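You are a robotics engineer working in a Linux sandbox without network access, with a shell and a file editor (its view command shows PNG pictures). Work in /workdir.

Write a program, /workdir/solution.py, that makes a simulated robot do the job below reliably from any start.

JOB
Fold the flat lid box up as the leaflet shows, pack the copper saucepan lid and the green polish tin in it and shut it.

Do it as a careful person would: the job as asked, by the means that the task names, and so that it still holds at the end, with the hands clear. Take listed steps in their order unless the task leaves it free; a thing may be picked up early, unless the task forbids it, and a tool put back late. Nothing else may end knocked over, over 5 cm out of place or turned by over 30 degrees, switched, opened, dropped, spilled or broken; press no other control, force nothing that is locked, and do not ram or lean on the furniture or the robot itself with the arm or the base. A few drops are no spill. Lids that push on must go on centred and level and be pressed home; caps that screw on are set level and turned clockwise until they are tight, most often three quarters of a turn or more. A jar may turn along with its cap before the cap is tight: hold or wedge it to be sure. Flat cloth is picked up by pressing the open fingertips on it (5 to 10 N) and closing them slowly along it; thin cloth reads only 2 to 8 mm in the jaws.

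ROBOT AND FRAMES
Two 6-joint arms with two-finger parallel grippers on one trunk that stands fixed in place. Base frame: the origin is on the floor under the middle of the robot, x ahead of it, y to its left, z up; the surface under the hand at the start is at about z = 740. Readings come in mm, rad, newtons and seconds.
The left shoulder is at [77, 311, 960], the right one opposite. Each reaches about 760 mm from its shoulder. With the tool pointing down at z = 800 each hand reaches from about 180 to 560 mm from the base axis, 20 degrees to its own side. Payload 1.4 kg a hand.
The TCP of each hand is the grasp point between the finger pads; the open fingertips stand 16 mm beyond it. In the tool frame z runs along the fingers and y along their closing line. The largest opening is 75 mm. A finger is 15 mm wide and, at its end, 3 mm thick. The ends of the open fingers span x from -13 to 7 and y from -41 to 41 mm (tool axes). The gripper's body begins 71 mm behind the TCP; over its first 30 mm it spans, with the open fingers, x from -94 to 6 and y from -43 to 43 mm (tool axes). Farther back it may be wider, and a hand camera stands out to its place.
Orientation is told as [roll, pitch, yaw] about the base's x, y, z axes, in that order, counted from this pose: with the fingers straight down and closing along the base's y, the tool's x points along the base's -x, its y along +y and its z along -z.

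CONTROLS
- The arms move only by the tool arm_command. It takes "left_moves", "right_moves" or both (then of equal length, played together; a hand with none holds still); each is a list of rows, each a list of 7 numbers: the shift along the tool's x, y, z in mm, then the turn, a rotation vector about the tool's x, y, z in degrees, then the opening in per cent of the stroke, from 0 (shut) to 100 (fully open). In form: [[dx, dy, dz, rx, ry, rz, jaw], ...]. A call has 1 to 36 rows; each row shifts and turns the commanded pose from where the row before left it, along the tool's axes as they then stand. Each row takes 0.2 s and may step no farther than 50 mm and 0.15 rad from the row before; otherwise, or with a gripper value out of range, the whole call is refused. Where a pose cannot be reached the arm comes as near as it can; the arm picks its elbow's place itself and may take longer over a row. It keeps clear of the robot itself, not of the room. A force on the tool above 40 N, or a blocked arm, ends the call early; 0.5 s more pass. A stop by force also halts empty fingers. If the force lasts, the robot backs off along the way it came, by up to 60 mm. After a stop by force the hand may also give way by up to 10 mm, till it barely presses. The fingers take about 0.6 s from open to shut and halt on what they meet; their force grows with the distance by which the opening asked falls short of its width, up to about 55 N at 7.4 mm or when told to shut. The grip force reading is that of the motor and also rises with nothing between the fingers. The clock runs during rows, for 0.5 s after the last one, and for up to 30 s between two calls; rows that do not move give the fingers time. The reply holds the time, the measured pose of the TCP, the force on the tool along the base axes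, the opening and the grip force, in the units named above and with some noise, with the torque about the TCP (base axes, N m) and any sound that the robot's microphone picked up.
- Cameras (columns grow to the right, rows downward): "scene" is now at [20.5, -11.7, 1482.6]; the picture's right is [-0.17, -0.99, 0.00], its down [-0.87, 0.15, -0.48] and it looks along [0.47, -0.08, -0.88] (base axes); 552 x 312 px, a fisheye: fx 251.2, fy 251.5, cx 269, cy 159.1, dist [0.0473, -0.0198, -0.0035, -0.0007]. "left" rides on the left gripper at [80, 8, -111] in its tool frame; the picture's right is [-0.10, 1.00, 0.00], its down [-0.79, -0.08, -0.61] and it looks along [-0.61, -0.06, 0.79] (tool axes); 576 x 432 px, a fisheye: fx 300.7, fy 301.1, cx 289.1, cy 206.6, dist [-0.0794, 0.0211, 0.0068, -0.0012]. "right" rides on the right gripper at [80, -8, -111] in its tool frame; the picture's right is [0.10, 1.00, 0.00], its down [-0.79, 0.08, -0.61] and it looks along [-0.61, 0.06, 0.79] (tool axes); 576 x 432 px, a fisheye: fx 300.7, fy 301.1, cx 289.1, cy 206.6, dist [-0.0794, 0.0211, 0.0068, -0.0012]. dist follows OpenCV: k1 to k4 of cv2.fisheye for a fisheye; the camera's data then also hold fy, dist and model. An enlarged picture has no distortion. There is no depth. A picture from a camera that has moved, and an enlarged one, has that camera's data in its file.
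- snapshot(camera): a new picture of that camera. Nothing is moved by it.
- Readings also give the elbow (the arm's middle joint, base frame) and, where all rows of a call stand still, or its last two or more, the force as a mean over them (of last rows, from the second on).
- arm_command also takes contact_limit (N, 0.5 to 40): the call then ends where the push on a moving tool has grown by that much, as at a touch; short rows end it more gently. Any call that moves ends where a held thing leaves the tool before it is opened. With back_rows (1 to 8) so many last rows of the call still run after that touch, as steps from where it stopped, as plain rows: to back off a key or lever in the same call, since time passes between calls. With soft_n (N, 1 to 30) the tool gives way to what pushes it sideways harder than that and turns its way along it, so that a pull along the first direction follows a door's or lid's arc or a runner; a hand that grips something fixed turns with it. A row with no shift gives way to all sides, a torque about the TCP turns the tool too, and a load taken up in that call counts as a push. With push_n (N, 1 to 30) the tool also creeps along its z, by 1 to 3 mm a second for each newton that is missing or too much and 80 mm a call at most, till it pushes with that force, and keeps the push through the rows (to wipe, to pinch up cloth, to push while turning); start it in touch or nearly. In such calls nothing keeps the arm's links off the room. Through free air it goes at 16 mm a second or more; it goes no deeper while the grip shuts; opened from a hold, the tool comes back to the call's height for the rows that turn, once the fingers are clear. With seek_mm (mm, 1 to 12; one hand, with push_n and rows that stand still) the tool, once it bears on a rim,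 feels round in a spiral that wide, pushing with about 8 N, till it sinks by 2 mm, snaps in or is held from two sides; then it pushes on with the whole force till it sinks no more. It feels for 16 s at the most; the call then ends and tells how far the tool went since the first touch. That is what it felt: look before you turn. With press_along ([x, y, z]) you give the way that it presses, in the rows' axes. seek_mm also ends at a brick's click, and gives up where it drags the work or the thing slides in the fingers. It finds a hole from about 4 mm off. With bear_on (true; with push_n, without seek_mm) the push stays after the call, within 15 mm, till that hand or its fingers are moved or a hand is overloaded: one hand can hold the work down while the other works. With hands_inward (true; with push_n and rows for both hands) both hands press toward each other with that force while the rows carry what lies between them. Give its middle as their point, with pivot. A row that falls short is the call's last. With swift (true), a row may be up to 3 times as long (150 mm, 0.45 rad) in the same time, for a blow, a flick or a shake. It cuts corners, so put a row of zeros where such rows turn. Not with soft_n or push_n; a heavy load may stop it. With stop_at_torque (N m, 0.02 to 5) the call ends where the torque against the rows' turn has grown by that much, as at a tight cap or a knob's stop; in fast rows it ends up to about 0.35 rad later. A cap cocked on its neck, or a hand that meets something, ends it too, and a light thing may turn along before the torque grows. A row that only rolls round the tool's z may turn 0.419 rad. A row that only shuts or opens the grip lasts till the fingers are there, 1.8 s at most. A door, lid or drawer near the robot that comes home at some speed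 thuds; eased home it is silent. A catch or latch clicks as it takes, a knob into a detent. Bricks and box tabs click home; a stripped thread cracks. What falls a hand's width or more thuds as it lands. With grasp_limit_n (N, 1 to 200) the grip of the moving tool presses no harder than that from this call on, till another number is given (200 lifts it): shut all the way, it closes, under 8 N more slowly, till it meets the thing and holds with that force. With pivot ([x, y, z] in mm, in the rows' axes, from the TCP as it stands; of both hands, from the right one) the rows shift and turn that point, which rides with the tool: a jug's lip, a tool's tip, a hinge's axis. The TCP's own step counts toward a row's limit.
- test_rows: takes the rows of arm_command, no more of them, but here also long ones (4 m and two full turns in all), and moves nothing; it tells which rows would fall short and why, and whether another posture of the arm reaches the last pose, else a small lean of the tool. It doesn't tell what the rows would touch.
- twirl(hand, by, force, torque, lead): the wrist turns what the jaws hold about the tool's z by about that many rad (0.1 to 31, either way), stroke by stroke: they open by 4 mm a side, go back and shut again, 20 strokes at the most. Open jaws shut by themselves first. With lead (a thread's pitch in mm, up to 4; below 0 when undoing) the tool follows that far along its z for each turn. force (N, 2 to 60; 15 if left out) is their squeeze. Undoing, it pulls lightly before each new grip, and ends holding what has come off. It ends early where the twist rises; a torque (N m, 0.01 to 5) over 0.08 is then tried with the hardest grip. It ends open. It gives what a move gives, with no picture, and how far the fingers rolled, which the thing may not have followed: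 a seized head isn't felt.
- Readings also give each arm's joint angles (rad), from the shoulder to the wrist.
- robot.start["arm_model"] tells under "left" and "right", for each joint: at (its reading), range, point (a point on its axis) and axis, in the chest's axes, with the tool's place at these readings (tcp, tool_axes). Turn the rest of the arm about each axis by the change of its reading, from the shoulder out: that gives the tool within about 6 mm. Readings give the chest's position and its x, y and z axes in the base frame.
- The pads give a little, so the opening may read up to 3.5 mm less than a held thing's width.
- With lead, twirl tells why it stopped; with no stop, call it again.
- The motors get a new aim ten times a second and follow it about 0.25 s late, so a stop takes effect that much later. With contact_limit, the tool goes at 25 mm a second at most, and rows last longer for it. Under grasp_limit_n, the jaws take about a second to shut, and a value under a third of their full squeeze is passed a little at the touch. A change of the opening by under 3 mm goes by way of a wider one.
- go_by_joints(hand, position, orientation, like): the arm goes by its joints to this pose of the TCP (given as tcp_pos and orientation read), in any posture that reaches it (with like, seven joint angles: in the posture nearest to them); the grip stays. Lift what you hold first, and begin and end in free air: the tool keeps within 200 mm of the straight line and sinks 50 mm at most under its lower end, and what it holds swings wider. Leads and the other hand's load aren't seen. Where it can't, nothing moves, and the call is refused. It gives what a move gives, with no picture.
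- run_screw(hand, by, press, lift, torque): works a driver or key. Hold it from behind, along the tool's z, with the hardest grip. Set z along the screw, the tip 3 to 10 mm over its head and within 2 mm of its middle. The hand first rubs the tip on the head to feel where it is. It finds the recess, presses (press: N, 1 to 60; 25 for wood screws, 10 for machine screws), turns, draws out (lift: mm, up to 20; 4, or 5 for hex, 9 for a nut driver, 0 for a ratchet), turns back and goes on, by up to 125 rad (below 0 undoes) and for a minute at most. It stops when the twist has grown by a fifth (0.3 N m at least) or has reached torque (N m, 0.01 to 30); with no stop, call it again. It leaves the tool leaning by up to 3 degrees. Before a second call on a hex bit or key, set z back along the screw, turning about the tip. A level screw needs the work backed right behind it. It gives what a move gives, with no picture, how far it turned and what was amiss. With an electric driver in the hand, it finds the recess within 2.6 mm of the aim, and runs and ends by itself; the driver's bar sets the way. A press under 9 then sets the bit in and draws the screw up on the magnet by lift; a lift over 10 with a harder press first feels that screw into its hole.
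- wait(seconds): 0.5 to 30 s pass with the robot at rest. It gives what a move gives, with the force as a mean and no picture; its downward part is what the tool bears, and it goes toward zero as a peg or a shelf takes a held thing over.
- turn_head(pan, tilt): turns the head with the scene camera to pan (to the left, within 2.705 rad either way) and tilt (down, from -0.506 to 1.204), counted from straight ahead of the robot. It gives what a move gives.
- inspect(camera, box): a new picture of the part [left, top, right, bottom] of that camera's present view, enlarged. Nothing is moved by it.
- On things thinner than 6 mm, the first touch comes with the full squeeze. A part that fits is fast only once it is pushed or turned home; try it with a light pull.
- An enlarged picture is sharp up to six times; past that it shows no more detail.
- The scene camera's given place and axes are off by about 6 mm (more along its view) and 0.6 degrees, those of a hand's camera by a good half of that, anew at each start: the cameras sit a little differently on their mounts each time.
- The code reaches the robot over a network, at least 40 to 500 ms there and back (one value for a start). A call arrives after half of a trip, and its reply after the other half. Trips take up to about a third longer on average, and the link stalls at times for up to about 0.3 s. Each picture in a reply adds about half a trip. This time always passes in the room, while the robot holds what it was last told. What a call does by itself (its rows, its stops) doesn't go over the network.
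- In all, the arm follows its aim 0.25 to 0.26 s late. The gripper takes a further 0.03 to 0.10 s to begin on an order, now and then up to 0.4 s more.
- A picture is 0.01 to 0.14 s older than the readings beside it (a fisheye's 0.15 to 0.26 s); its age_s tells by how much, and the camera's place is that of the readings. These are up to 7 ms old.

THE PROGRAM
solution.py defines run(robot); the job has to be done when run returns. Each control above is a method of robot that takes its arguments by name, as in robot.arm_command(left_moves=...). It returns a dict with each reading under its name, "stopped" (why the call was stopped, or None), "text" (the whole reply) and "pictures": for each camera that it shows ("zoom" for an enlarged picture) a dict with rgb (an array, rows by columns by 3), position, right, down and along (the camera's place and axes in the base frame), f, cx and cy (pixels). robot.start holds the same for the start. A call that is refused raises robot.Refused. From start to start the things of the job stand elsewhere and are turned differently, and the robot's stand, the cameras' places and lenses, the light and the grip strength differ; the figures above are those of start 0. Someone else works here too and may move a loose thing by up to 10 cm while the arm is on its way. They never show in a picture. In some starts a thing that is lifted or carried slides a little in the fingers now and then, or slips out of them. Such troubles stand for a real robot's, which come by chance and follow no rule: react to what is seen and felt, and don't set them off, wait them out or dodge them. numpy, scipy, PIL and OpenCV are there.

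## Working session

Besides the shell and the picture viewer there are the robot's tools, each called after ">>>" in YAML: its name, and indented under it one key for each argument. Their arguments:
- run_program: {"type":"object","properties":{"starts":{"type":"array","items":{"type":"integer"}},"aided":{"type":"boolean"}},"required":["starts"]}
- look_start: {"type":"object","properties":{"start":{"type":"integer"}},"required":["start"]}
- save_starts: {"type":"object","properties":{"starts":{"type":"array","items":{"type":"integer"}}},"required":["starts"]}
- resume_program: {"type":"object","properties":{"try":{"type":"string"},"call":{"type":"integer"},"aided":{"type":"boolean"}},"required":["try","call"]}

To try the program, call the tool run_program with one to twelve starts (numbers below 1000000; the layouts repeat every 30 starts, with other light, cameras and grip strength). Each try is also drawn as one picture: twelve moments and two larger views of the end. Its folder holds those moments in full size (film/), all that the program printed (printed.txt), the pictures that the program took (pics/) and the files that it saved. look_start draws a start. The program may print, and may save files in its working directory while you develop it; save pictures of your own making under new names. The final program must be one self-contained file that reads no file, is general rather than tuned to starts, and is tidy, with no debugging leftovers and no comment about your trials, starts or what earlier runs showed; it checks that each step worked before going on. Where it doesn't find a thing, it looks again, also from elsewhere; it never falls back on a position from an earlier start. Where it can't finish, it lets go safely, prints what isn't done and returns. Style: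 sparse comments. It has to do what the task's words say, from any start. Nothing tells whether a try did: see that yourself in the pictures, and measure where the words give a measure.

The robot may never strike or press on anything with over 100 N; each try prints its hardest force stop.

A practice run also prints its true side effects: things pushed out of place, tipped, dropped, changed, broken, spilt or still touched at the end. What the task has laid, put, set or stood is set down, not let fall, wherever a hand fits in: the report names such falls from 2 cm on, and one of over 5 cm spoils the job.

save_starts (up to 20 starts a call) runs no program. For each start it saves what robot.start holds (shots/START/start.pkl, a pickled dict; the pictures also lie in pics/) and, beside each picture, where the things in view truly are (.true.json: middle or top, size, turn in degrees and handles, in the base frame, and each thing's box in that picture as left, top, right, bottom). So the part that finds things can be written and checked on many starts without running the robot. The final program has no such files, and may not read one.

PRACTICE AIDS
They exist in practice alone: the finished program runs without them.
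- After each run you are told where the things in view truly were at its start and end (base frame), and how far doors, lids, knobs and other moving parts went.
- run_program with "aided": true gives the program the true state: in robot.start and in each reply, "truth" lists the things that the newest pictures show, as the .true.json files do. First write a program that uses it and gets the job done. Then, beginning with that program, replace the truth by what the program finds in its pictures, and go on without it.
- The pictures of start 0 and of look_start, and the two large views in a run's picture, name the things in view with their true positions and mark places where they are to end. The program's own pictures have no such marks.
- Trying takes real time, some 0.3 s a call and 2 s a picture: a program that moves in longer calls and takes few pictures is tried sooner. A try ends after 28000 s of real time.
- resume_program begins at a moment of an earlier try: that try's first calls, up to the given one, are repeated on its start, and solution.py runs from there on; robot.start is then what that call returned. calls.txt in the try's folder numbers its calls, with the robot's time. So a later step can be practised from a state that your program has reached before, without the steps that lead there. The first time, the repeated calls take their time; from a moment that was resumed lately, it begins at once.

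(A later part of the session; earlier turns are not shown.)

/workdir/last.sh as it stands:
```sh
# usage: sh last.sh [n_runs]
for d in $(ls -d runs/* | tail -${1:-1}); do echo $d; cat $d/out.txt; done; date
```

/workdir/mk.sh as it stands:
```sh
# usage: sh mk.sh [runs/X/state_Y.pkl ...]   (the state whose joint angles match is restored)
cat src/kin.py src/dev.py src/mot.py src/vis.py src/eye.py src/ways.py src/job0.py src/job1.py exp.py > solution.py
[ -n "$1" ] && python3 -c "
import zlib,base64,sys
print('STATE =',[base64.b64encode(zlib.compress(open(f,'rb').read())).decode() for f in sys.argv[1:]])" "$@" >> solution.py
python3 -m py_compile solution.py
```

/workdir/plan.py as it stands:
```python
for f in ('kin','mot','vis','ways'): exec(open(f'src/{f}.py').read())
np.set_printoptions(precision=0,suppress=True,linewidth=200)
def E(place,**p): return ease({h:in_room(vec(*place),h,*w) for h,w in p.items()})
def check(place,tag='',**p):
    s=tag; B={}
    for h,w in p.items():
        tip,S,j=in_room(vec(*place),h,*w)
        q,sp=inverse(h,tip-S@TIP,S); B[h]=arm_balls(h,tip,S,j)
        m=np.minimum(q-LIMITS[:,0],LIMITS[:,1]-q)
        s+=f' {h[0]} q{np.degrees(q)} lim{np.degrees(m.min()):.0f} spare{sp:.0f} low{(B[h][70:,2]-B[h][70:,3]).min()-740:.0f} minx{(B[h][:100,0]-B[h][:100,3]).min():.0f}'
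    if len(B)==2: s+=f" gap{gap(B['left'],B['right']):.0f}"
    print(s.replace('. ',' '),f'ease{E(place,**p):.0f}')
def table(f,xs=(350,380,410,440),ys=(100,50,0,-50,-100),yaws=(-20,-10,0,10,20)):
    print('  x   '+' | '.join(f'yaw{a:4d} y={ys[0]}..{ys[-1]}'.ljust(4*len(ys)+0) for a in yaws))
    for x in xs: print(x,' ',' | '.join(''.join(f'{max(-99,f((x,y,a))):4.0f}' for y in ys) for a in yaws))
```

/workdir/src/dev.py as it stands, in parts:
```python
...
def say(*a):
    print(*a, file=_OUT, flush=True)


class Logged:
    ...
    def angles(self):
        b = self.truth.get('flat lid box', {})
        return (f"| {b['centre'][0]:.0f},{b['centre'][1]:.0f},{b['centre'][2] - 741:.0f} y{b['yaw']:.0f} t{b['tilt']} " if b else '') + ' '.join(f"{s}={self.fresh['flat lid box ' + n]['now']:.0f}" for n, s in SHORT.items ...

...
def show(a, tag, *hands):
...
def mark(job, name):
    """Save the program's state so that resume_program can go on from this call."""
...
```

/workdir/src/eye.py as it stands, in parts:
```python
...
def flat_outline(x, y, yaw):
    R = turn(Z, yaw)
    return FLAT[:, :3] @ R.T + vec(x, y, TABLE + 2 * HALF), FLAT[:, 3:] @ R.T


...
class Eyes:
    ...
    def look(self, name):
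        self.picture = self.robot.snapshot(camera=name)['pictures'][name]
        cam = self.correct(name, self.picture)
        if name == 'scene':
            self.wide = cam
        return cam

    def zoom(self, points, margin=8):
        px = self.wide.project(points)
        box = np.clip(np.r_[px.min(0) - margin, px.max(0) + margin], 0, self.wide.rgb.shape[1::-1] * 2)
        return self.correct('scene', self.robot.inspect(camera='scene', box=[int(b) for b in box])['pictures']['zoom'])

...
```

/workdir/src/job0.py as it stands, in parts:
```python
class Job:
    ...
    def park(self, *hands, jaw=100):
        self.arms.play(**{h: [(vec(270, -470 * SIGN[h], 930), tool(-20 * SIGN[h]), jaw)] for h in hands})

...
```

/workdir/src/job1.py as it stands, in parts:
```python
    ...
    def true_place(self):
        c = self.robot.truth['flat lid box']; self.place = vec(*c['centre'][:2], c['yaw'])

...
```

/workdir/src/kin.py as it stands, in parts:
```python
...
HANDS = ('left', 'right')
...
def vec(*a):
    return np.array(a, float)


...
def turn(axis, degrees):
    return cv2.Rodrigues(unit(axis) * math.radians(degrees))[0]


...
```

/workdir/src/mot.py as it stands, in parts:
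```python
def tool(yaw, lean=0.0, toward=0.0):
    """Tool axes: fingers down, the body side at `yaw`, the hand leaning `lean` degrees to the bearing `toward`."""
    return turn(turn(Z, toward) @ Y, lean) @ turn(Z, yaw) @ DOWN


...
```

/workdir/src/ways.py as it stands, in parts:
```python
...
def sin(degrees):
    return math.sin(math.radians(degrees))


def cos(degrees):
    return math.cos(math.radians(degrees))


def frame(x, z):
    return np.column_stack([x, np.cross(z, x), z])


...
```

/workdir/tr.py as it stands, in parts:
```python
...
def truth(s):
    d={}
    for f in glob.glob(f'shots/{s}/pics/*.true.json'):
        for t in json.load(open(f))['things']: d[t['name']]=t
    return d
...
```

```bash
cd /workdir && sh last.sh
```

```text
runs/036_start21
115  l at [-109.5 30.1 26.2] o49.9 g0 err [0 0 2] F [-0 0 3] r at [ 20.3 -195.1 44.7] o75.0 g0 err [0 -1 1] F [-1 0 3]  | 393,-9,0 y-8 t0 S-=74 S+=72 FE-=72 FE+=77 BE-=71 BE+=74
116  l at [-103.2 30.1 25.8] o2.2 g55 err [-0 -0 2] F [-4 1 3]  | 395,-8,1 y-7 S-=90
117  l at [-102 29.1 52.7] o2.2 g55 err [0 1 -1] F [0 -0 -4] r at [ 19.1 -197 35.7] o75.0 g0 err [-0 -0 1] F [-3 1 2]  | 394,-7,16 y-8 t6 S-=84
118 trim r at [ 19.4 -196.7 32.9] o75.0 g0 err [-0 -0 1] F [-2 0 2]  |
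119  r at [ 17.3 -171.7 34 ] o75.0 g0 err [1 -3 -1] F [3 -2 -3]  | 394,-5,15 y-7
120  l at [-104.9 30.9 23.7] o2.2 g55 err [ 7 -12 10] F [-4 4 18]  | 396,-6,0 t0 S-=90 FW=5 WT=2 IW=2
121  r at [ 8.4 -119.8 50.6] o75.0 g0 err [ 4 -21 -20] F [-3 -11 -4]  | 402,1,0 y-4 S-=88 FE-=74 FW=16 WT=23 IW=10
122  r at [ 7.8 -64.3 69.8] o75.0 g0 err [ 2 -12 -3] F [0 -3 4]  | 405,3,0 S-=89 FE-=89 FE+=85 FW=78 WT=10
123 trim r at [ 5.4 -63.5 65.2] o75.0 g0 err [2 -9 -4] F [2 -2 2]  |
124 trim r at [ 5 -65.5 64.7] o75.0 g0 err [2 -8 -4] F [5 -0 -1]  | FE+=84 FW=76
125  r at [ -0.8 -156.7 128.8] o75.0 g0 err [0 -0 1] F [1 0 -3]  | FE-=86 FE+=77 FW=39
== MARK front call 126 time 229.6 | 405,3,0 y-4 t0 S-=89 S+=72 FE-=86 FE+=77 BE-=71 BE+=74 FW=39 WT=10
127  r at [ 22.1 -196 68.6] o0.0 g41 err [2 -1 4] F [0 0 2]  |
128  r at [21.3 -84.7 98.2] o0.0 g41 err [1 -3 0] F [3 -1 1]  | 405,2,0 S+=71 FE-=89 FE+=88 FW=86 WT=14 IW=3
129  r at [21.2 -49.1 74.8] o0.0 g41 err [1 0 6] F [-4 -4 5]  | S+=75 FE-=90 FE+=109 FW=90 WT=54 IW=13
130 trim r at [20.8 -48.2 72.8] o0.0 g41 err [2 1 7] F [1 -1 6]  | S+=76 FE+=110 WT=57
132  r at [21.3 -81 74 ] o75.0 g0 err [1 5 5] F [-6 -4 3]  | S-=90 S+=79 FE+=106 WT=60 IW=11
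133  r at [21.4 -83.5 45.5] o75.0 g0 err [1 13 6] F [-1 1 8]  | S-=89 S+=91 FE-=89 FE+=100 FW=87 WT=89 IW=19
134 trim r at [21.2 -83.9 43.4] o75.0 g0 err [3 15 8] F [1 3 12]  | S+=92 FE+=99 WT=87 IW=24
136  l at [-108.6 30.1 94.4] o49.9 g0 err [1 -1 0] F [-0 0 -3]  | S+=91 FE+=98 IW=26
== MARK straddle call 137 time 246.7 | 405,2,0 y-4 t0 S-=89 S+=91 FE-=89 FE+=96 BE-=71 BE+=74 FW=87 WT=88 IW=26
138  r at [20.5 -71.2 37.3] o55.0 g0 err [0 3 7] F [0 -1 8]  | 404,-6,0 FE+=95 IW=33
139  r at [20.5 -72.2 29.4] o35.5 g2 err [0 2 5] F [-4 -3 6]  | S-=90 S+=90 FE-=90 FE+=90 FW=89 WT=97 IW=39
   ! 140 stopped in row 1 (right hand): the held thing left the tool; the commanded pose is now the measured one
<run_path>.Stopped: stopped in row 1 (right hand): the held thing left the tool; the commanded pose is now the measured one
 [236, 811, 799, 693, 306]
140 crash l at [-162.5 461.5 189.6] o74.9 g0 err [3 -0 -0] F [-0 -0 0] r at [20.9 -77.4 28.5] o23.8 g2 err [0 0 0] F [4 2 2]  | 403,-2,0 BE-=70 WT=95 IW=59
== MARK end call 140 time 250.6 | 403,-2,0 y-4 t0 S-=90 S+=90 FE-=90 FE+=90 BE-=70 BE+=74 FW=89 WT=95 IW=59
real time 44.38425016403198 calls 140
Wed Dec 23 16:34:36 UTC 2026
```

```bash
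cd /workdir
cat > exp.py <<'E'


def go(job, a, robot):
    job.true_place()
    hand, u = 'right', 20
    for o, w in ((55, 30), (35, 24), (20, 22), (15, 22), (0, 22), (0, 22)):
        try: job.go(speed=30, **{hand: [(vec(u, -88 + max(o, 9.5) / 2, w), tool(0), o)]})
        except Stopped: show(a, 'stop', hand)
    robot.snapshot(camera='right')
    job.go(**{hand: [(vec(u, -83.2, 22), tool(0), 50)]})
    job.go(**{hand: [(vec(u, -83.2, 110), tool(0), 75)]})
    job.park(*HANDS)
    job.eyes.look('scene'); job.eyes.zoom(flat_outline(*job.place)[0])
    mark(job, 'rolled')
E
sh mk.sh runs/036_start*/state_straddle.pkl
```

```text
(no output)
```

>>> resume_program:
  try: "036_start21"
  call: 137
  aided: true

```text
start 21: the program ran to its end; ended at 262 s after 13 calls; force stops 0; side effects: none; picture: runs/037_start21/film.png
truly, at the start (base frame, mm): flat lid box middle [379.0, -1.0, 741.0], turned -12.0 degrees; copper saucepan lid middle [353.0, 476.0, 755.0], turned -112.0 degrees; flat lid box inside top [380.0, 1.0, 743.0], turned -12.0 degrees; green polish tin middle [512.0, -229.0, 749.0], turned -179.0 degrees; flat lid box inner wall middle [344.0, -173.0, 741.0], turned to -0.0 degrees (shut 90.0, open 0.0); flat lid box wall top middle [350.0, -143.0, 741.0], turned to -0.0 degrees (shut 90.0, open 0.0); flat lid box left lid wing middle [309.0, 245.0, 741.0], turned to 0.0 degrees (shut 90.0, open 0.0); flat lid box lid flap middle [445.0, 320.0, 741.0], turned to 0.0 degrees (shut 90.0, open 0.0); flat lid box front wall middle [357.0, -113.0, 741.0], turned to -0.0 degrees (shut 90.0, open 0.0); flat lid box left front ear middle [230.0, -85.0, 741.0], turned to -0.0 degrees (shut 90.0, open 0.0); flat lid box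 right front ear middle [483.0, -137.0, 741.0], turned to -0.0 degrees (shut 90.0, open 0.0); flat lid box lid middle [424.0, 218.0, 741.0], turned to 0.0 degrees (shut 90.0, open 0.0); flat lid box left back ear middle [276.0, 135.0, 741.0], turned to 0.0 degrees (shut 90.0, open 0.0)
truly, at the end (base frame, mm): flat lid box middle [403.0, 5.0, 742.0], turned -4.0 degrees; copper saucepan lid middle [353.0, 476.0, 755.0], turned -112.0 degrees; flat lid box inside top [403.0, 7.0, 743.0], turned -4.0 degrees; green polish tin middle [512.0, -229.0, 749.0], turned -179.0 degrees; flat lid box lid flap middle [427.0, 332.0, 742.0], turned to 0.0 degrees (shut 90.0, open 0.0); flat lid box left lid wing middle [302.0, 240.0, 742.0], turned to 0.6 degrees (shut 90.0, open 0.0); flat lid box lid middle [419.0, 228.0, 741.0], turned to 0.0 degrees (shut 90.0, open 0.0); flat lid box left back ear middle [335.0, 104.0, 770.0], turned to 70.2 degrees (shut 90.0, open 0.0); flat lid box right lid wing middle [538.0, 223.0, 742.0], turned to 0.2 degrees (shut 90.0, open 0.0); flat lid box back wall middle [411.0, 119.0, 742.0], turned to -0.0 degrees (shut 90.0, open 0.0); flat lid box wall top middle [397.0, -78.0, 798.0], turned to 69.6 degrees (shut 90.0, open 0.0); flat lid box left front ear middle [324.0, -73.0, 770.0], turned to 89.6 degrees (shut 90.0, open 0.0); flat lid box front wall middle [397.0, -81.0, 769.0], turned to 89.8 degrees (shut 90.0, open 0.0); flat lid box inner wall middle [397.0, -74.0, 772.0], turned to 108.9 degrees (shut 90.0, open 0.0)
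truly, parts that move: flat lid box inner wall turns from 90 (shut) to 0 (open) degrees: -0 at the start, -0 to 109.6 on the way, 108.9 at the end; flat lid box wall top turns from 90 (shut) to 0 (open) degrees: -0 at the start, -0 to 89 on the way, 69.6 at the end; flat lid box left lid wing turns from 90 (shut) to 0 (open) degrees: 0 at the start, 0 to 0.6 on the way, 0.6 at the end; flat lid box lid flap turns from 90 (shut) to 0 (open) degrees: 0 at the start, 0 to 0 on the way, 0 at the end; flat lid box front wall turns from 90 (shut) to 0 (open) degrees: -0 at the start, -0 to 90.5 on the way, 89.8 at the end; flat lid box left front ear turns from 90 (shut) to 0 (open) degrees: -0 at the start, -0 to 90.1 on the way, 89.6 at the end; flat lid box right front ear turns from 90 (shut) to 0 (open) degrees: -0 at the start, -0 to 110 on the way, 89.6 at the end; flat lid box lid turns from 90 (shut) to 0 (open) degrees: 0 at the start, -0.2 to 0.1 on the way, 0 at the end
```

```bash
cd /workdir && sh last.sh
```

```text
runs/037_start21
139  r at [19.3 -61.2 34.3] o57.6 g25 err [-0 -6 4] F [3 -2 5]  | 405,-3,0 y-4 t0 S-=89 S+=89 FE-=89 FE+=89 BE-=71 BE+=74 FW=87 WT=87 IW=26
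   ! 140 stopped in row 2 (right hand): the held thing left the tool; the commanded pose is now the measured one
140 stop r at [21.4 -73.5 25.6] o35.0 g1 err [0 0 0] F [-4 -3 0]  | 403,4,1 S-=87 S+=87 BE-=70 FW=88 WT=65 IW=80
141  r at [20.9 -82.1 22.1] o18.1 g2 err [-0 2 0] F [5 3 1]  | 404,8,0 S-=88 S+=88 FE-=90 FE+=90 FW=89 WT=74 IW=93
   ! 142 stopped in row 1 (right hand): the held thing left the tool; the commanded pose is now the measured one
142 stop r at [21.1 -82.7 21.5] o15.7 g3 err [0 0 0] F [-0 0 -0]  | 404,7,1 WT=71 IW=99
143  r at [20.8 -85.7 22.4] o8.4 g55 err [-0 1 0] F [7 4 1]  | 404,6,1 FW=90 WT=70 IW=110
144  r at [21.3 -86 22.2] o8.4 g55 err [-1 1 0] F [5 5 0]  | 403,6,1 WT=71
146  r at [21.8 -86.6 21.8] o49.7 g0 err [-0 -1 -0] F [3 3 -2]  | 403,5,1 WT=70 IW=109
147  r at [23.3 -86.3 108.5] o75.0 g0 err [1 -0 -2] F [-2 -1 -2]  |
== MARK rolled call 150 time 261.6 | 403,5,1 y-4 t0 FE-=90 BE-=70 FW=90 WT=70 IW=109
== MARK end call 150 time 261.6 | 403,5,1 y-4 t0 FE-=90 BE-=70 FW=90 WT=70 IW=109
real time 20.236695528030396 calls 150
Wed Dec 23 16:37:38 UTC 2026
```

```bash
cd /workdir
cat >> src/ways.py <<'E'


def wall_grip(u, opening=0, lift=0, tilt=0):
    S = turn(X, tilt)
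    return vec(u, -88, lift) + S @ vec(0, 4.8, 24), S @ tool(0), opening


def ray(degrees):
    return vec(0, cos(degrees), sin(degrees))


def on_lid(back, lid, along, inward=0):
    return vec(0, 86.6, 1.5) + 55 * ray(back) + along * ray(back + lid) + inward * ray(back + lid + 90)


def flap_grip(back, lid, flap, opening=0, out=0):
    d = ray(back + lid + flap)
    return on_lid(back, lid, 163.1) + (20 + out) * d, frame(-X, -d), opening


def wing_grip(back, lid, s, angle, opening=0, out=0):
    a = ray(back + lid)
    S, slant = turn(a, -s * angle), 5 if s > 0 else 28
    d = S @ (cos(slant) * a + s * sin(slant) * X)
    return on_lid(back, lid, 120) + s * 97.2 * X + S @ X * s * 28 + out * d, S @ turn(ray(back + lid + 90), -s * slant) @ frame(-X, -a), opening


def wing_squeeze(back, lid, s, angle, opening=None, out=0):
    """One pad on the wing's edge, the other finger behind the lid."""
    a, n = ray(back + lid), ray(back + lid + 90)
    roll = np.interp(angle, (55, 90, 150), (42, 35, 5))
    edge = on_lid(back, lid, 122 + out, 47 * sin(angle)) + s * (97.2 + 47 * cos(angle)) * X
    across = cos(roll) * n + s * sin(roll) * X
    width = min(75, (47 * sin(angle) + 3) / cos(roll) + (8 if s > 0 else 45) * math.tan(math.radians(roll)))
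    axes = turn(a, s * roll) @ frame(-X, -a)
    return edge - width / 2 * across + 5 * axes[:, 0], axes, width if opening is None else opening
E
cat >> src/job1.py <<'E'

    def press_front(self):
        axes = tool(90, 10, -90)
        self.go(right=[(vec(0, -81, w), axes, 0) for w in (110, 75, 65, 60)] + [(vec(0, -81, 58), axes, 0, -n * Z) for n in (4, 8)])
        self.go(right=[(vec(0, -81, 58), axes, 0, -n * Z) for n in (12, 16)])
        self.go(right=[(vec(0, -81, w), axes, 0) for w in (62, 100)])

    def true_lid(self):
        self.eyes.look('scene')
        return [self.robot.truth['flat lid box ' + n]['now'] for n in ('back wall', 'lid')]

    def raise_lid(self):
        self.go(right=[wall_grip(0, 50, 70), wall_grip(0, 50)], left=[flap_grip(22, 0, -5, 75, 90)])
        self.go(right=[wall_grip(0)], settle=2)
        self.go(right=[wall_grip(0, 0, 4, 0), wall_grip(0, 0, 4, 17)], settle=3)
        self.true_lid(); say(self.robot.angles(), self.robot.truth['flat lid box lid flap']['centre'])
        self.go(speed=100, left=[flap_grip(22, 0, -5, 75, 0)])
        self.go(right=[wall_grip(0, 0, 4, 0), wall_grip(0)])
        self.go(left=[flap_grip(22, 0, -5)], settle=2)
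        self.go(left=[flap_grip(b, l, 0) for b, l in ((28, 10), (36, 20), (46, 28), (56, 36), (66, 44))], settle=15)
        self.go(left=[flap_grip(b, l, 0) for b, l in ((56, 36), (46, 28), (34, 20))])
        self.go(left=[flap_grip(34, 20, 0, 75), flap_grip(34, 20, 0, 75, 50)])

    def fold_wing(self, s):
        lid = self.true_lid()
        self.go(left=[wing_grip(*lid, s, 0, 75, 110), wing_grip(*lid, s, 0, 75)])
        self.go(left=[wing_grip(*lid, s, 0)], settle=2)
        self.go(left=[wing_grip(*lid, s, a) for a in (25, 50, 75, 100)], settle=15)
        self.go(left=[wing_grip(*lid, s, 75), wing_grip(*lid, s, 55), wing_grip(*lid, s, 55, 20), wing_grip(*lid, s, 55, 20, 110)])
        lid = self.true_lid()
        self.go(left=[wing_squeeze(*lid, s, 48, 75, 110), wing_squeeze(*lid, s, 48, 75)])
        self.robot.snapshot(camera='left')
        for a in ((60, 75, 90), (105, 120), (135, 150)):
            self.bear(speed=60, left=[wing_squeeze(*lid, s, k) for k in a])
        self.bear(left=[wing_squeeze(*lid, s, 150, 10)], settle=15)
        self.robot.snapshot(camera='left')
        self.bear(left=[wing_squeeze(*lid, s, 110, 75), wing_squeeze(*lid, s, 110, 75, 110)])

    def bear(self, **ways):
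        for _ in range(4):
            try:
                return self.go(**ways)
            except Stopped as why:
                if 'left the tool' not in str(why):
                    raise
                ways = {k: way[-1:] if k in HANDS else way for k, way in ways.items()}
E
cat > f2.py <<'E'
exec(open('plan.py').read())
P=(403,5,-4); R=wall_grip(0); lid=(34,20)
for t,L in dict(f0=flap_grip(22,0,-5,75,90),f1=flap_grip(22,0,-5),f2=flap_grip(66,44,0),w0=wing_grip(*lid,1,0,75,110),w1=wing_grip(*lid,1,100),n0=wing_grip(*lid,-1,0,75,110),n1=wing_grip(*lid,-1,100),
  s0=wing_squeeze(*lid,1,48,75,110),s1=wing_squeeze(*lid,-1,48,75,110),s2=wing_squeeze(*lid,-1,150),fl=flap_grip(*lid,115)).items(): check(P,t,left=L,right=R)
E
python3 f2.py | sed 's/ r q.*minx[0-9]*//'
```

```text
f0 l q[ 32  92  14 137 140  68.] lim-49 spare-34 low73 minx363 gap384 ease-103
f1 l q[ 24  81  41 115 148  61.] lim-27 spare15 low37 minx357 gap311 ease-56
f2 l q[-39  63  14 115  74 -37.] lim-27 spare-35 low178 minx326 gap-27 ease-56
w0 l q[  6  69  14 110 124  16.] lim-22 spare-86 low178 minx497 gap248 ease-86
w1 l q[ -8  40  69  67 121  95.] lim21 spare59 low178 minx414 gap159 ease44
n0 l q[ 31 -25 136  62 134  23.] lim26 spare265 low178 minx116 gap318 ease55
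n1 l q[  -8    6  118   60   99 -102.] lim16 spare200 low178 minx243 gap165 ease33
s0 l q[  9  67  14 108 125 -26.] lim-20 spare-33 low178 minx470 gap242 ease-43
s1 l q[ 11   9 100  82 125  61.] lim6 spare138 low178 minx264 gap301 ease12
s2 l q[  1  23 105  56 126  11.] lim32 spare156 low178 minx286 gap208 ease68
fl l q[-35  89  14 146  32 -72.] lim-58 spare-6 low103 minx331 gap-34 ease-122
```

```bash
cd /workdir && wc -l src/*.py exp.py plan.py f2.py mk.sh last.sh
```

```text
   98 src/dev.py
  154 src/eye.py
   43 src/job0.py
  158 src/job1.py
  144 src/kin.py
   79 src/mot.py
   26 src/mot0.py
   98 src/vis.py
  110 src/ways.py
   14 exp.py
   15 plan.py
    4 f2.py
    6 mk.sh
    2 last.sh
  951 total
```

```bash
cd /workdir && cat src/kin.py src/dev.py src/mot.py
```

```text
import math

import cv2
import numpy as np
from scipy.optimize import least_squares
from scipy.spatial.transform import Rotation as Rot

TABLE = 740.0
HANDS = ('left', 'right')
DOWN = np.diag([-1.0, 1.0, -1.0])
TIP = np.array([0.0, 0.0, 16.0])
STIFFNESS = np.array([200e3, 300e3, 250e3, 20e3, 13e3, 12e3])
LIMITS = np.array([[-2.58, 3.02], [-1.536, 2.059], [0.035, 3.054], [-1.536, 1.536], [0.035, 3.107], [-2.059, 2.059]])


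def vec(*a):
    return np.array(a, float)


def unit(v):
    v = np.asarray(v, float)
    return v / np.linalg.norm(v)


def turn(axis, degrees):
    return cv2.Rodrigues(unit(axis) * math.radians(degrees))[0]


def spin(v):
    return cv2.Rodrigues(np.asarray(v, float))[0]


def rotvec(R):
    return Rot.from_matrix(R).as_rotvec()


X, Y, Z = np.eye(3)


def wrap(a):
    return (a + math.pi) % (2 * math.pi) - math.pi


def arm_base(hand):
    return vec(60, 300 if hand == 'left' else -300, 960)


def inverse(hand, p, R):
    """Joint angles (right-arm signs) for a TCP pose, and the spare reach in mm."""
    w = p - 166.5 * R[:, 2] - 44.0 * R[:, 0] - arm_base(hand)
    q1 = math.atan2(w[1], w[0])
    out, side = vec(math.cos(q1), math.sin(q1), 0), vec(-math.sin(q1), math.cos(q1), 0)
    pitch = math.atan2(R[:, 2] @ out, R[2, 2]) % (2 * math.pi)
    q5 = math.acos(np.clip(R[:, 2] @ side, -1, 1))
    r, h = w @ out - 20 - 73.8 * math.sin(pitch), w[2] - 73.8 * math.cos(pitch)
    d = math.hypot(r, h)
    bend = math.acos(np.clip((d * d - 264 ** 2 - 252.2 ** 2) / (2 * 264 * 252.2), -1, 1))
    q2 = math.atan2(r, h) - math.atan2(252.2 * math.sin(bend), 264 + 252.2 * math.cos(bend))
    q3 = bend + 0.2402
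    axis5 = math.cos(pitch) * out - math.sin(pitch) * Z
    q6 = math.atan2(-axis5 @ R[:, 1], axis5 @ R[:, 0])
    return vec(q1, q2, q3, wrap(pitch - q2 - q3), q5, q6), 516.2 - d


def forward(hand, q):
    """TCP pose, joint points and joint axes."""
    out, side = vec(math.cos(q[0]), math.sin(q[0]), 0), vec(-math.sin(q[0]), math.cos(q[0]), 0)

    def ray(a):
        return math.sin(a) * out + math.cos(a) * Z
    pitch = q[1] + q[2] + q[3]
    pts = [arm_base(hand)]
    for step in (20 * out, 264 * ray(q[1]), 252.2 * ray(q[1] + q[2] - 0.2402), 73.8 * ray(pitch), 0 * Z):
        pts.append(pts[-1] + step)
    axis5 = ray(pitch + math.pi / 2)
    z = math.sin(q[4]) * ray(pitch) + math.cos(q[4]) * side
    x = math.cos(q[5]) * axis5 + math.sin(q[5]) * np.cross(z, axis5)
    R = np.column_stack([x, np.cross(z, x), z])
    return pts[-1] + 166.5 * z + 44.0 * x, R, np.array(pts), np.array([Z, side, side, side, axis5, z])


def joints_of(reply, hand):
    q = np.delete(np.array(reply[hand + '_joint angles'], float), 2)
    if hand == 'left':
        q[0], q[4], q[5] = -q[0], math.pi - q[4], -q[5]
    return q


def pose_of(reply, hand):
    R = Rot.from_euler('xyz', reply[hand + '_orientation']).as_matrix() @ DOWN
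    return np.array(reply[hand + '_tcp_pos'], float), R


def true_pose(hand, p, R, error):
    """Where a TCP read at (p, R) is, given six joint offsets and a shift, and the sag of the wrist."""
    q = inverse(hand, p, R)[0]
    p0, R0, pts, axes = forward(hand, q)
    weight = pts[4] + 63 * R0[:, 2]
    sag = [k * np.cross(weight - pts[j], -Z) @ axes[j] for j, k in enumerate((0, 0, 0, 1.1e-4, 1.4e-4, 0))]
    p1, R1, _, _ = forward(hand, q + error[:6] + sag)
    return p + p1 - p0 + error[6:9], R1 @ R0.T @ R


def pushing(hand, point, force, offset=0):
    """The way point to command so that the soft arm stands at `point` while it exerts `force` at `offset` from its tip."""
    tip, R, jaw = point
    q = inverse(hand, tip - R @ TIP, R)[0]
    p0, R0, pts, axes = forward(hand, q)
    p1, R1, _, _ = forward(hand, q + (np.cross(tip + offset - pts, force) * axes).sum(1) / STIFFNESS)
    return tip + p1 + R1 @ TIP - p0 - R0 @ TIP, R1 @ R0.T @ R, jaw


def hand_balls(hand, jaw):
    """Spheres (x, y, z, radius) round the gripper and its camera, in tool axes."""
    balls = []
    for s in (-1, 1):
        for z in (13, 6, -3, -14, -27, -42, -57):
            r = 1.5 + 0.14 * (16 - z)
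            back = -7 - 0.55 * (16 - z) - 0.0055 * (16 - z) ** 2
            balls += [(x, s * (0.375 * jaw + r), z, r) for x in np.linspace(back + r, 7 - r, 5)]
    balls += [(x, y, -76, 13) for x in (-83, -57, -31, -5) for y in (-32, -11, 11, 32)]
    balls += [(-50, s * (y - 0.375 * jaw), -89, 8) for s in (-1, 1) for y in (60, 78)]
    balls += [(-44, 0, z, 31) for z in (-105, -130, -166)] + [(-82, 0, -100, 16)]
    balls += [(x, 0, -120, 7) for x in (-5, 10, 25, 40, 55, 70)]
    balls += [(88, 8 if hand == 'left' else -8, -121, 20)]
    return np.array(balls, float)


def arm_balls(hand, tip, R, jaw):
    p = tip - R @ TIP
    _, _, pts, axes = forward(hand, inverse(hand, p, R)[0])
    own = hand_balls(hand, jaw)
    own[:, :3] = own[:, :3] @ R.T + p
    rest = [(*(pts[4] - 66 * axes[4]), 38), (*(0.4 * pts[4] + 0.6 * pts[3] - 15 * axes[4]), 45), (*pts[3], 45)]
    rest += [(*(pts[2] + t * (pts[3] - pts[2])), 48) for t in np.linspace(0, 0.85, 7)]
    rest += [(*(pts[1] + t * (pts[2] - pts[1])), 42) for t in np.linspace(0, 0.85, 7)]
    return np.vstack([own, rest])


def gap(a, b):
    return (np.linalg.norm(a[:, None, :3] - b[None, :, :3], axis=2) - a[:, None, 3] - b[None, :, 3]).min()


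BALL_GROUPS = [slice(a, b) for a, b in ((0, 35), (35, 70), (70, 90), (90, 94), (94, 100), (100, 101), (101, 104), (103, 111), (111, 118))]


import pickle, time as _time
np.set_printoptions(precision=1, suppress=True, linewidth=200)
_OUT = open('out.txt', 'w')
SHORT = {'left side': 'S-', 'right side': 'S+', 'left front ear': 'FE-', 'right front ear': 'FE+', 'left back ear': 'BE-', 'right back ear': 'BE+', 'front wall': 'FW', 'wall top': 'WT', 'inner wall': 'IW', 'back wall': 'BW', 'lid': 'LID', 'left lid wing': 'W-', 'right lid wing': 'W+', 'lid flap': 'FL'}


def say(*a):
    print(*a, file=_OUT, flush=True)


class Logged:
    def __init__(self, robot):
        self._r = robot; self.start = robot.start; self.Refused = robot.Refused; self.log = []; self.n = 0; self.t0 = _time.time()
        self.truth = {}; self.take(robot.start)

    def take(self, r):
        self.fresh = {t['name']: t for t in r.get('truth') or []}
        self.truth.update(self.fresh)

    def __getattr__(self, name):
        def f(**kw):
            r = getattr(self._r, name)(**kw)
            self.n += 1
            self.take(r)
            self.log.append((name, kw, {k: v for k, v in r.items()}))
            if name in ('arm_command', 'go_by_joints', 'wait'):
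                extra = r['text'].split('head pan, tilt')[-1].split('\n')[1:]
                extra += [f'{k}: {v}' for k, v in r.items() if 'sound' in k or 'heard' in k]
                if extra: say('   !', self.n, ' | '.join(extra)[:300])
            return r
        return f

    def angles(self):
        b = self.truth.get('flat lid box', {})
        return (f"| {b['centre'][0]:.0f},{b['centre'][1]:.0f},{b['centre'][2] - 741:.0f} y{b['yaw']:.0f} t{b['tilt']} " if b else '') + ' '.join(f"{s}={self.fresh['flat lid box ' + n]['now']:.0f}" for n, s in SHORT.items() if abs(self.fresh.get('flat lid box ' + n, {}).get('now', 0)) > 1.5)

    def save(self):
        pickle.dump(self.log, open('log.pkl', 'wb'))
        say('real time', _time.time() - self.t0, 'calls', self.n)


def show(a, tag, *hands):
    s = ''
    b = a.robot.truth.get('flat lid box'); place = vec(*b['centre'][:2], b['yaw']) if b else JOB[0].place
    for h in hands:
        p, R = a.tip(h); B = turn(Z, place[2]).T
        s += f" {h[0]} at {B @ (p - vec(*place[:2], TABLE))} o{a.now[h + '_opening']:.1f} g{a.now[h + '_gripper_force']:.0f} err {(B @ (p - a.aim(h)[0])).round()} F {(B @ a.now[h + '_ft_force']).round()}"
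    g = gap(*[arm_balls(h, *a.aim(h)) for h in HANDS])
    say(a.robot.n, tag, ' '.join(s.replace('. ', ' ').replace('.]', ']').replace('[ ', '[').split()), f'gap{g:.0f}' if g < 60 else '', changed(a.robot.angles()))


def changed(s, last=[set()]):
    w = s.split(); out = ' '.join(x for x in w if x not in last[0] or x == '|'); last[0] = set(w); return out


JOB = []


def mark(job, name):
    """Save the program's state so that resume_program can go on from this call."""
    strip = lambda o: {k: v for k, v in vars(o).items() if k not in ('robot', 'arms', 'eyes', 'picture')}
    strip0 = strip
    strip = lambda o: {k: ('OBJ', type(v).__name__, {a: (b * 0 if a in ('rgb', 'hidden') else b) for a, b in vars(v).items()}) if type(v).__name__ in ('Camera', 'Box') else v for k, v in strip0(o).items()}
    pickle.dump((strip(job), strip(job.arms), strip(job.eyes), job.robot.n, job.robot.truth), open(f'state_{name}.pkl', 'wb'))
    say('== MARK', name, 'call', job.robot.n, 'time', job.arms.now['time'], job.robot.angles())


def restore(robot, blob):
    import base64, zlib
    now = robot.wait(seconds=0.5)
    j, a, e, robot.n, t = min((pickle.loads(zlib.decompress(base64.b64decode(b))) for b in blob), key=lambda s: sum(abs(vec(*s[1]['now'][h + '_joint angles']) - now[h + '_joint angles']).sum() for h in HANDS))
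    robot.n += 1
    j, a, e = [{k: _obj(v) for k, v in d.items()} for d in (j, a, e)]
    robot.truth = {**t, **robot.truth}
    job, arms, eyes = Job.__new__(Job), Arms.__new__(Arms), Eyes.__new__(Eyes)
    vars(job).update(j, robot=robot, arms=arms, eyes=eyes); vars(arms).update(a, robot=robot); vars(eyes).update(e, robot=robot, arms=arms)
    return job


def _obj(v):
    if not (isinstance(v, tuple) and v and isinstance(v[0], str) and v[0] == 'OBJ'): return v
    k = globals()[v[1]]; c = k.__new__(k); vars(c).update(v[2]); return c


def run(robot):
    import traceback
    robot = Logged(robot); job = None
    try:
        job = restore(robot, STATE) if 'STATE' in globals() else Job(robot)
        JOB.append(job); go(job, job.arms, robot)
    except Exception:
        say(''.join(traceback.format_exc().splitlines(True)[-1:]), [f.lineno for f in traceback.extract_tb(__import__('sys').exc_info()[2])])
        if job: show(job.arms, 'crash', *HANDS)
    finally:
        if job: mark(job, 'end')
        robot.save()


def tool(yaw, lean=0.0, toward=0.0):
    """Tool axes: fingers down, the body side at `yaw`, the hand leaning `lean` degrees to the bearing `toward`."""
    return turn(turn(Z, toward) @ Y, lean) @ turn(Z, yaw) @ DOWN


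class Stopped(Exception):
    """A move ended early."""


class Arms:
    """Turns way points (fingertip, tool axes, jaw) into rows and keeps track of the commanded poses."""

    def __init__(self, robot):
        self.robot = robot
        self.error = {h: np.zeros(9) for h in HANDS}
        self.now = robot.wait(seconds=0.5)
        self.sent = {h: pose_of(self.now, h) for h in HANDS}
        self.jaw = {h: min(100.0, self.now[h + '_opening'] / 0.75) for h in HANDS}

    def to_tip(self, hand, p, R):
        p, R = true_pose(hand, p, R, self.error[hand])
        return p + R @ TIP, R

    def to_reading(self, hand, tip, axes):
        p, R = tip - axes @ TIP, axes
        for _ in range(3):
            got, S = true_pose(hand, p, R, self.error[hand])
            p, R = p + tip - axes @ TIP - got, axes @ S.T @ R
        return p, Rot.from_matrix(R).as_matrix()

    def tip(self, hand):
        return self.to_tip(hand, *pose_of(self.now, hand))

    def aim(self, hand):
        return (*self.to_tip(hand, *self.sent[hand]), self.jaw[hand])

    def shifted(self, hand, by, jaw=None):
        p, R, j = self.aim(hand)
        return p + by, R, j if jaw is None else jaw

    def play(self, speed=200.0, settle=0, **ways):
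        """Each way is a list of way points; the ways of both hands are played point for point."""
        options = {k: ways.pop(k) for k in list(ways) if k not in HANDS}
        track = {h: [self.aim(h)] for h in ways}
        for i in range(max(map(len, ways.values()))):
            legs, n = {}, 1
            for h, way in ways.items():
                p0, R0, j0 = track[h][-1]
                p, R, j = way[min(i, len(way) - 1)]
                legs[h] = p0, R0, j0, p - p0, rotvec(R0.T @ R), j - j0
                n = max(n, np.linalg.norm(p - p0) / (0.2 * speed), np.linalg.norm(legs[h][4]) / (0.4 if options.get('swift') else 0.135), abs(j - j0) / 35)
            n = math.ceil(n - 1e-3)
            for h, (p0, R0, j0, dp, dr, dj) in legs.items():
                track[h] += [(p0 + dp * k / n, R0 @ spin(dr * k / n), j0 + dj * k / n) for k in range(1, n + 1)]
        track = {h: t[1:] + t[-1:] * settle for h, t in track.items()}
        for first in range(0, max(map(len, track.values())), 36):
            rows = {h + '_moves': [self.row(h, *point) for point in t[first:first + 36]] for h, t in track.items()}
            self.now = self.robot.arm_command(**rows, **options)
            trouble = self.now['stopped'] or next((s for s in self.now['text'].split('\n') if 'out of reach' in s), None)
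            if trouble:
                self.sent.update({h: pose_of(self.now, h) for h in ways})
                raise Stopped(trouble)

    def row(self, hand, tip, axes, jaw):
        p0, R0 = self.sent[hand]
        p, R = self.sent[hand] = self.to_reading(hand, tip, axes)
        self.jaw[hand] = min(100.0, max(0.0, jaw))
        return [float(x) for x in (*R0.T @ (p - p0), *np.degrees(rotvec(R0.T @ R)), self.jaw[hand])]

    def press(self, **newtons):
        """Lower the hands in small steps until each bears its force."""
        for _ in range(15):
            lack = {h: want - self.now[h + '_ft_force'][2] for h, want in newtons.items()}
            ways = {h: [self.shifted(h, -Z * min(3.5, 1 + f / 3))] for h, f in lack.items() if f > 0.5}
            if not ways:
                return
            self.play(**ways)
```

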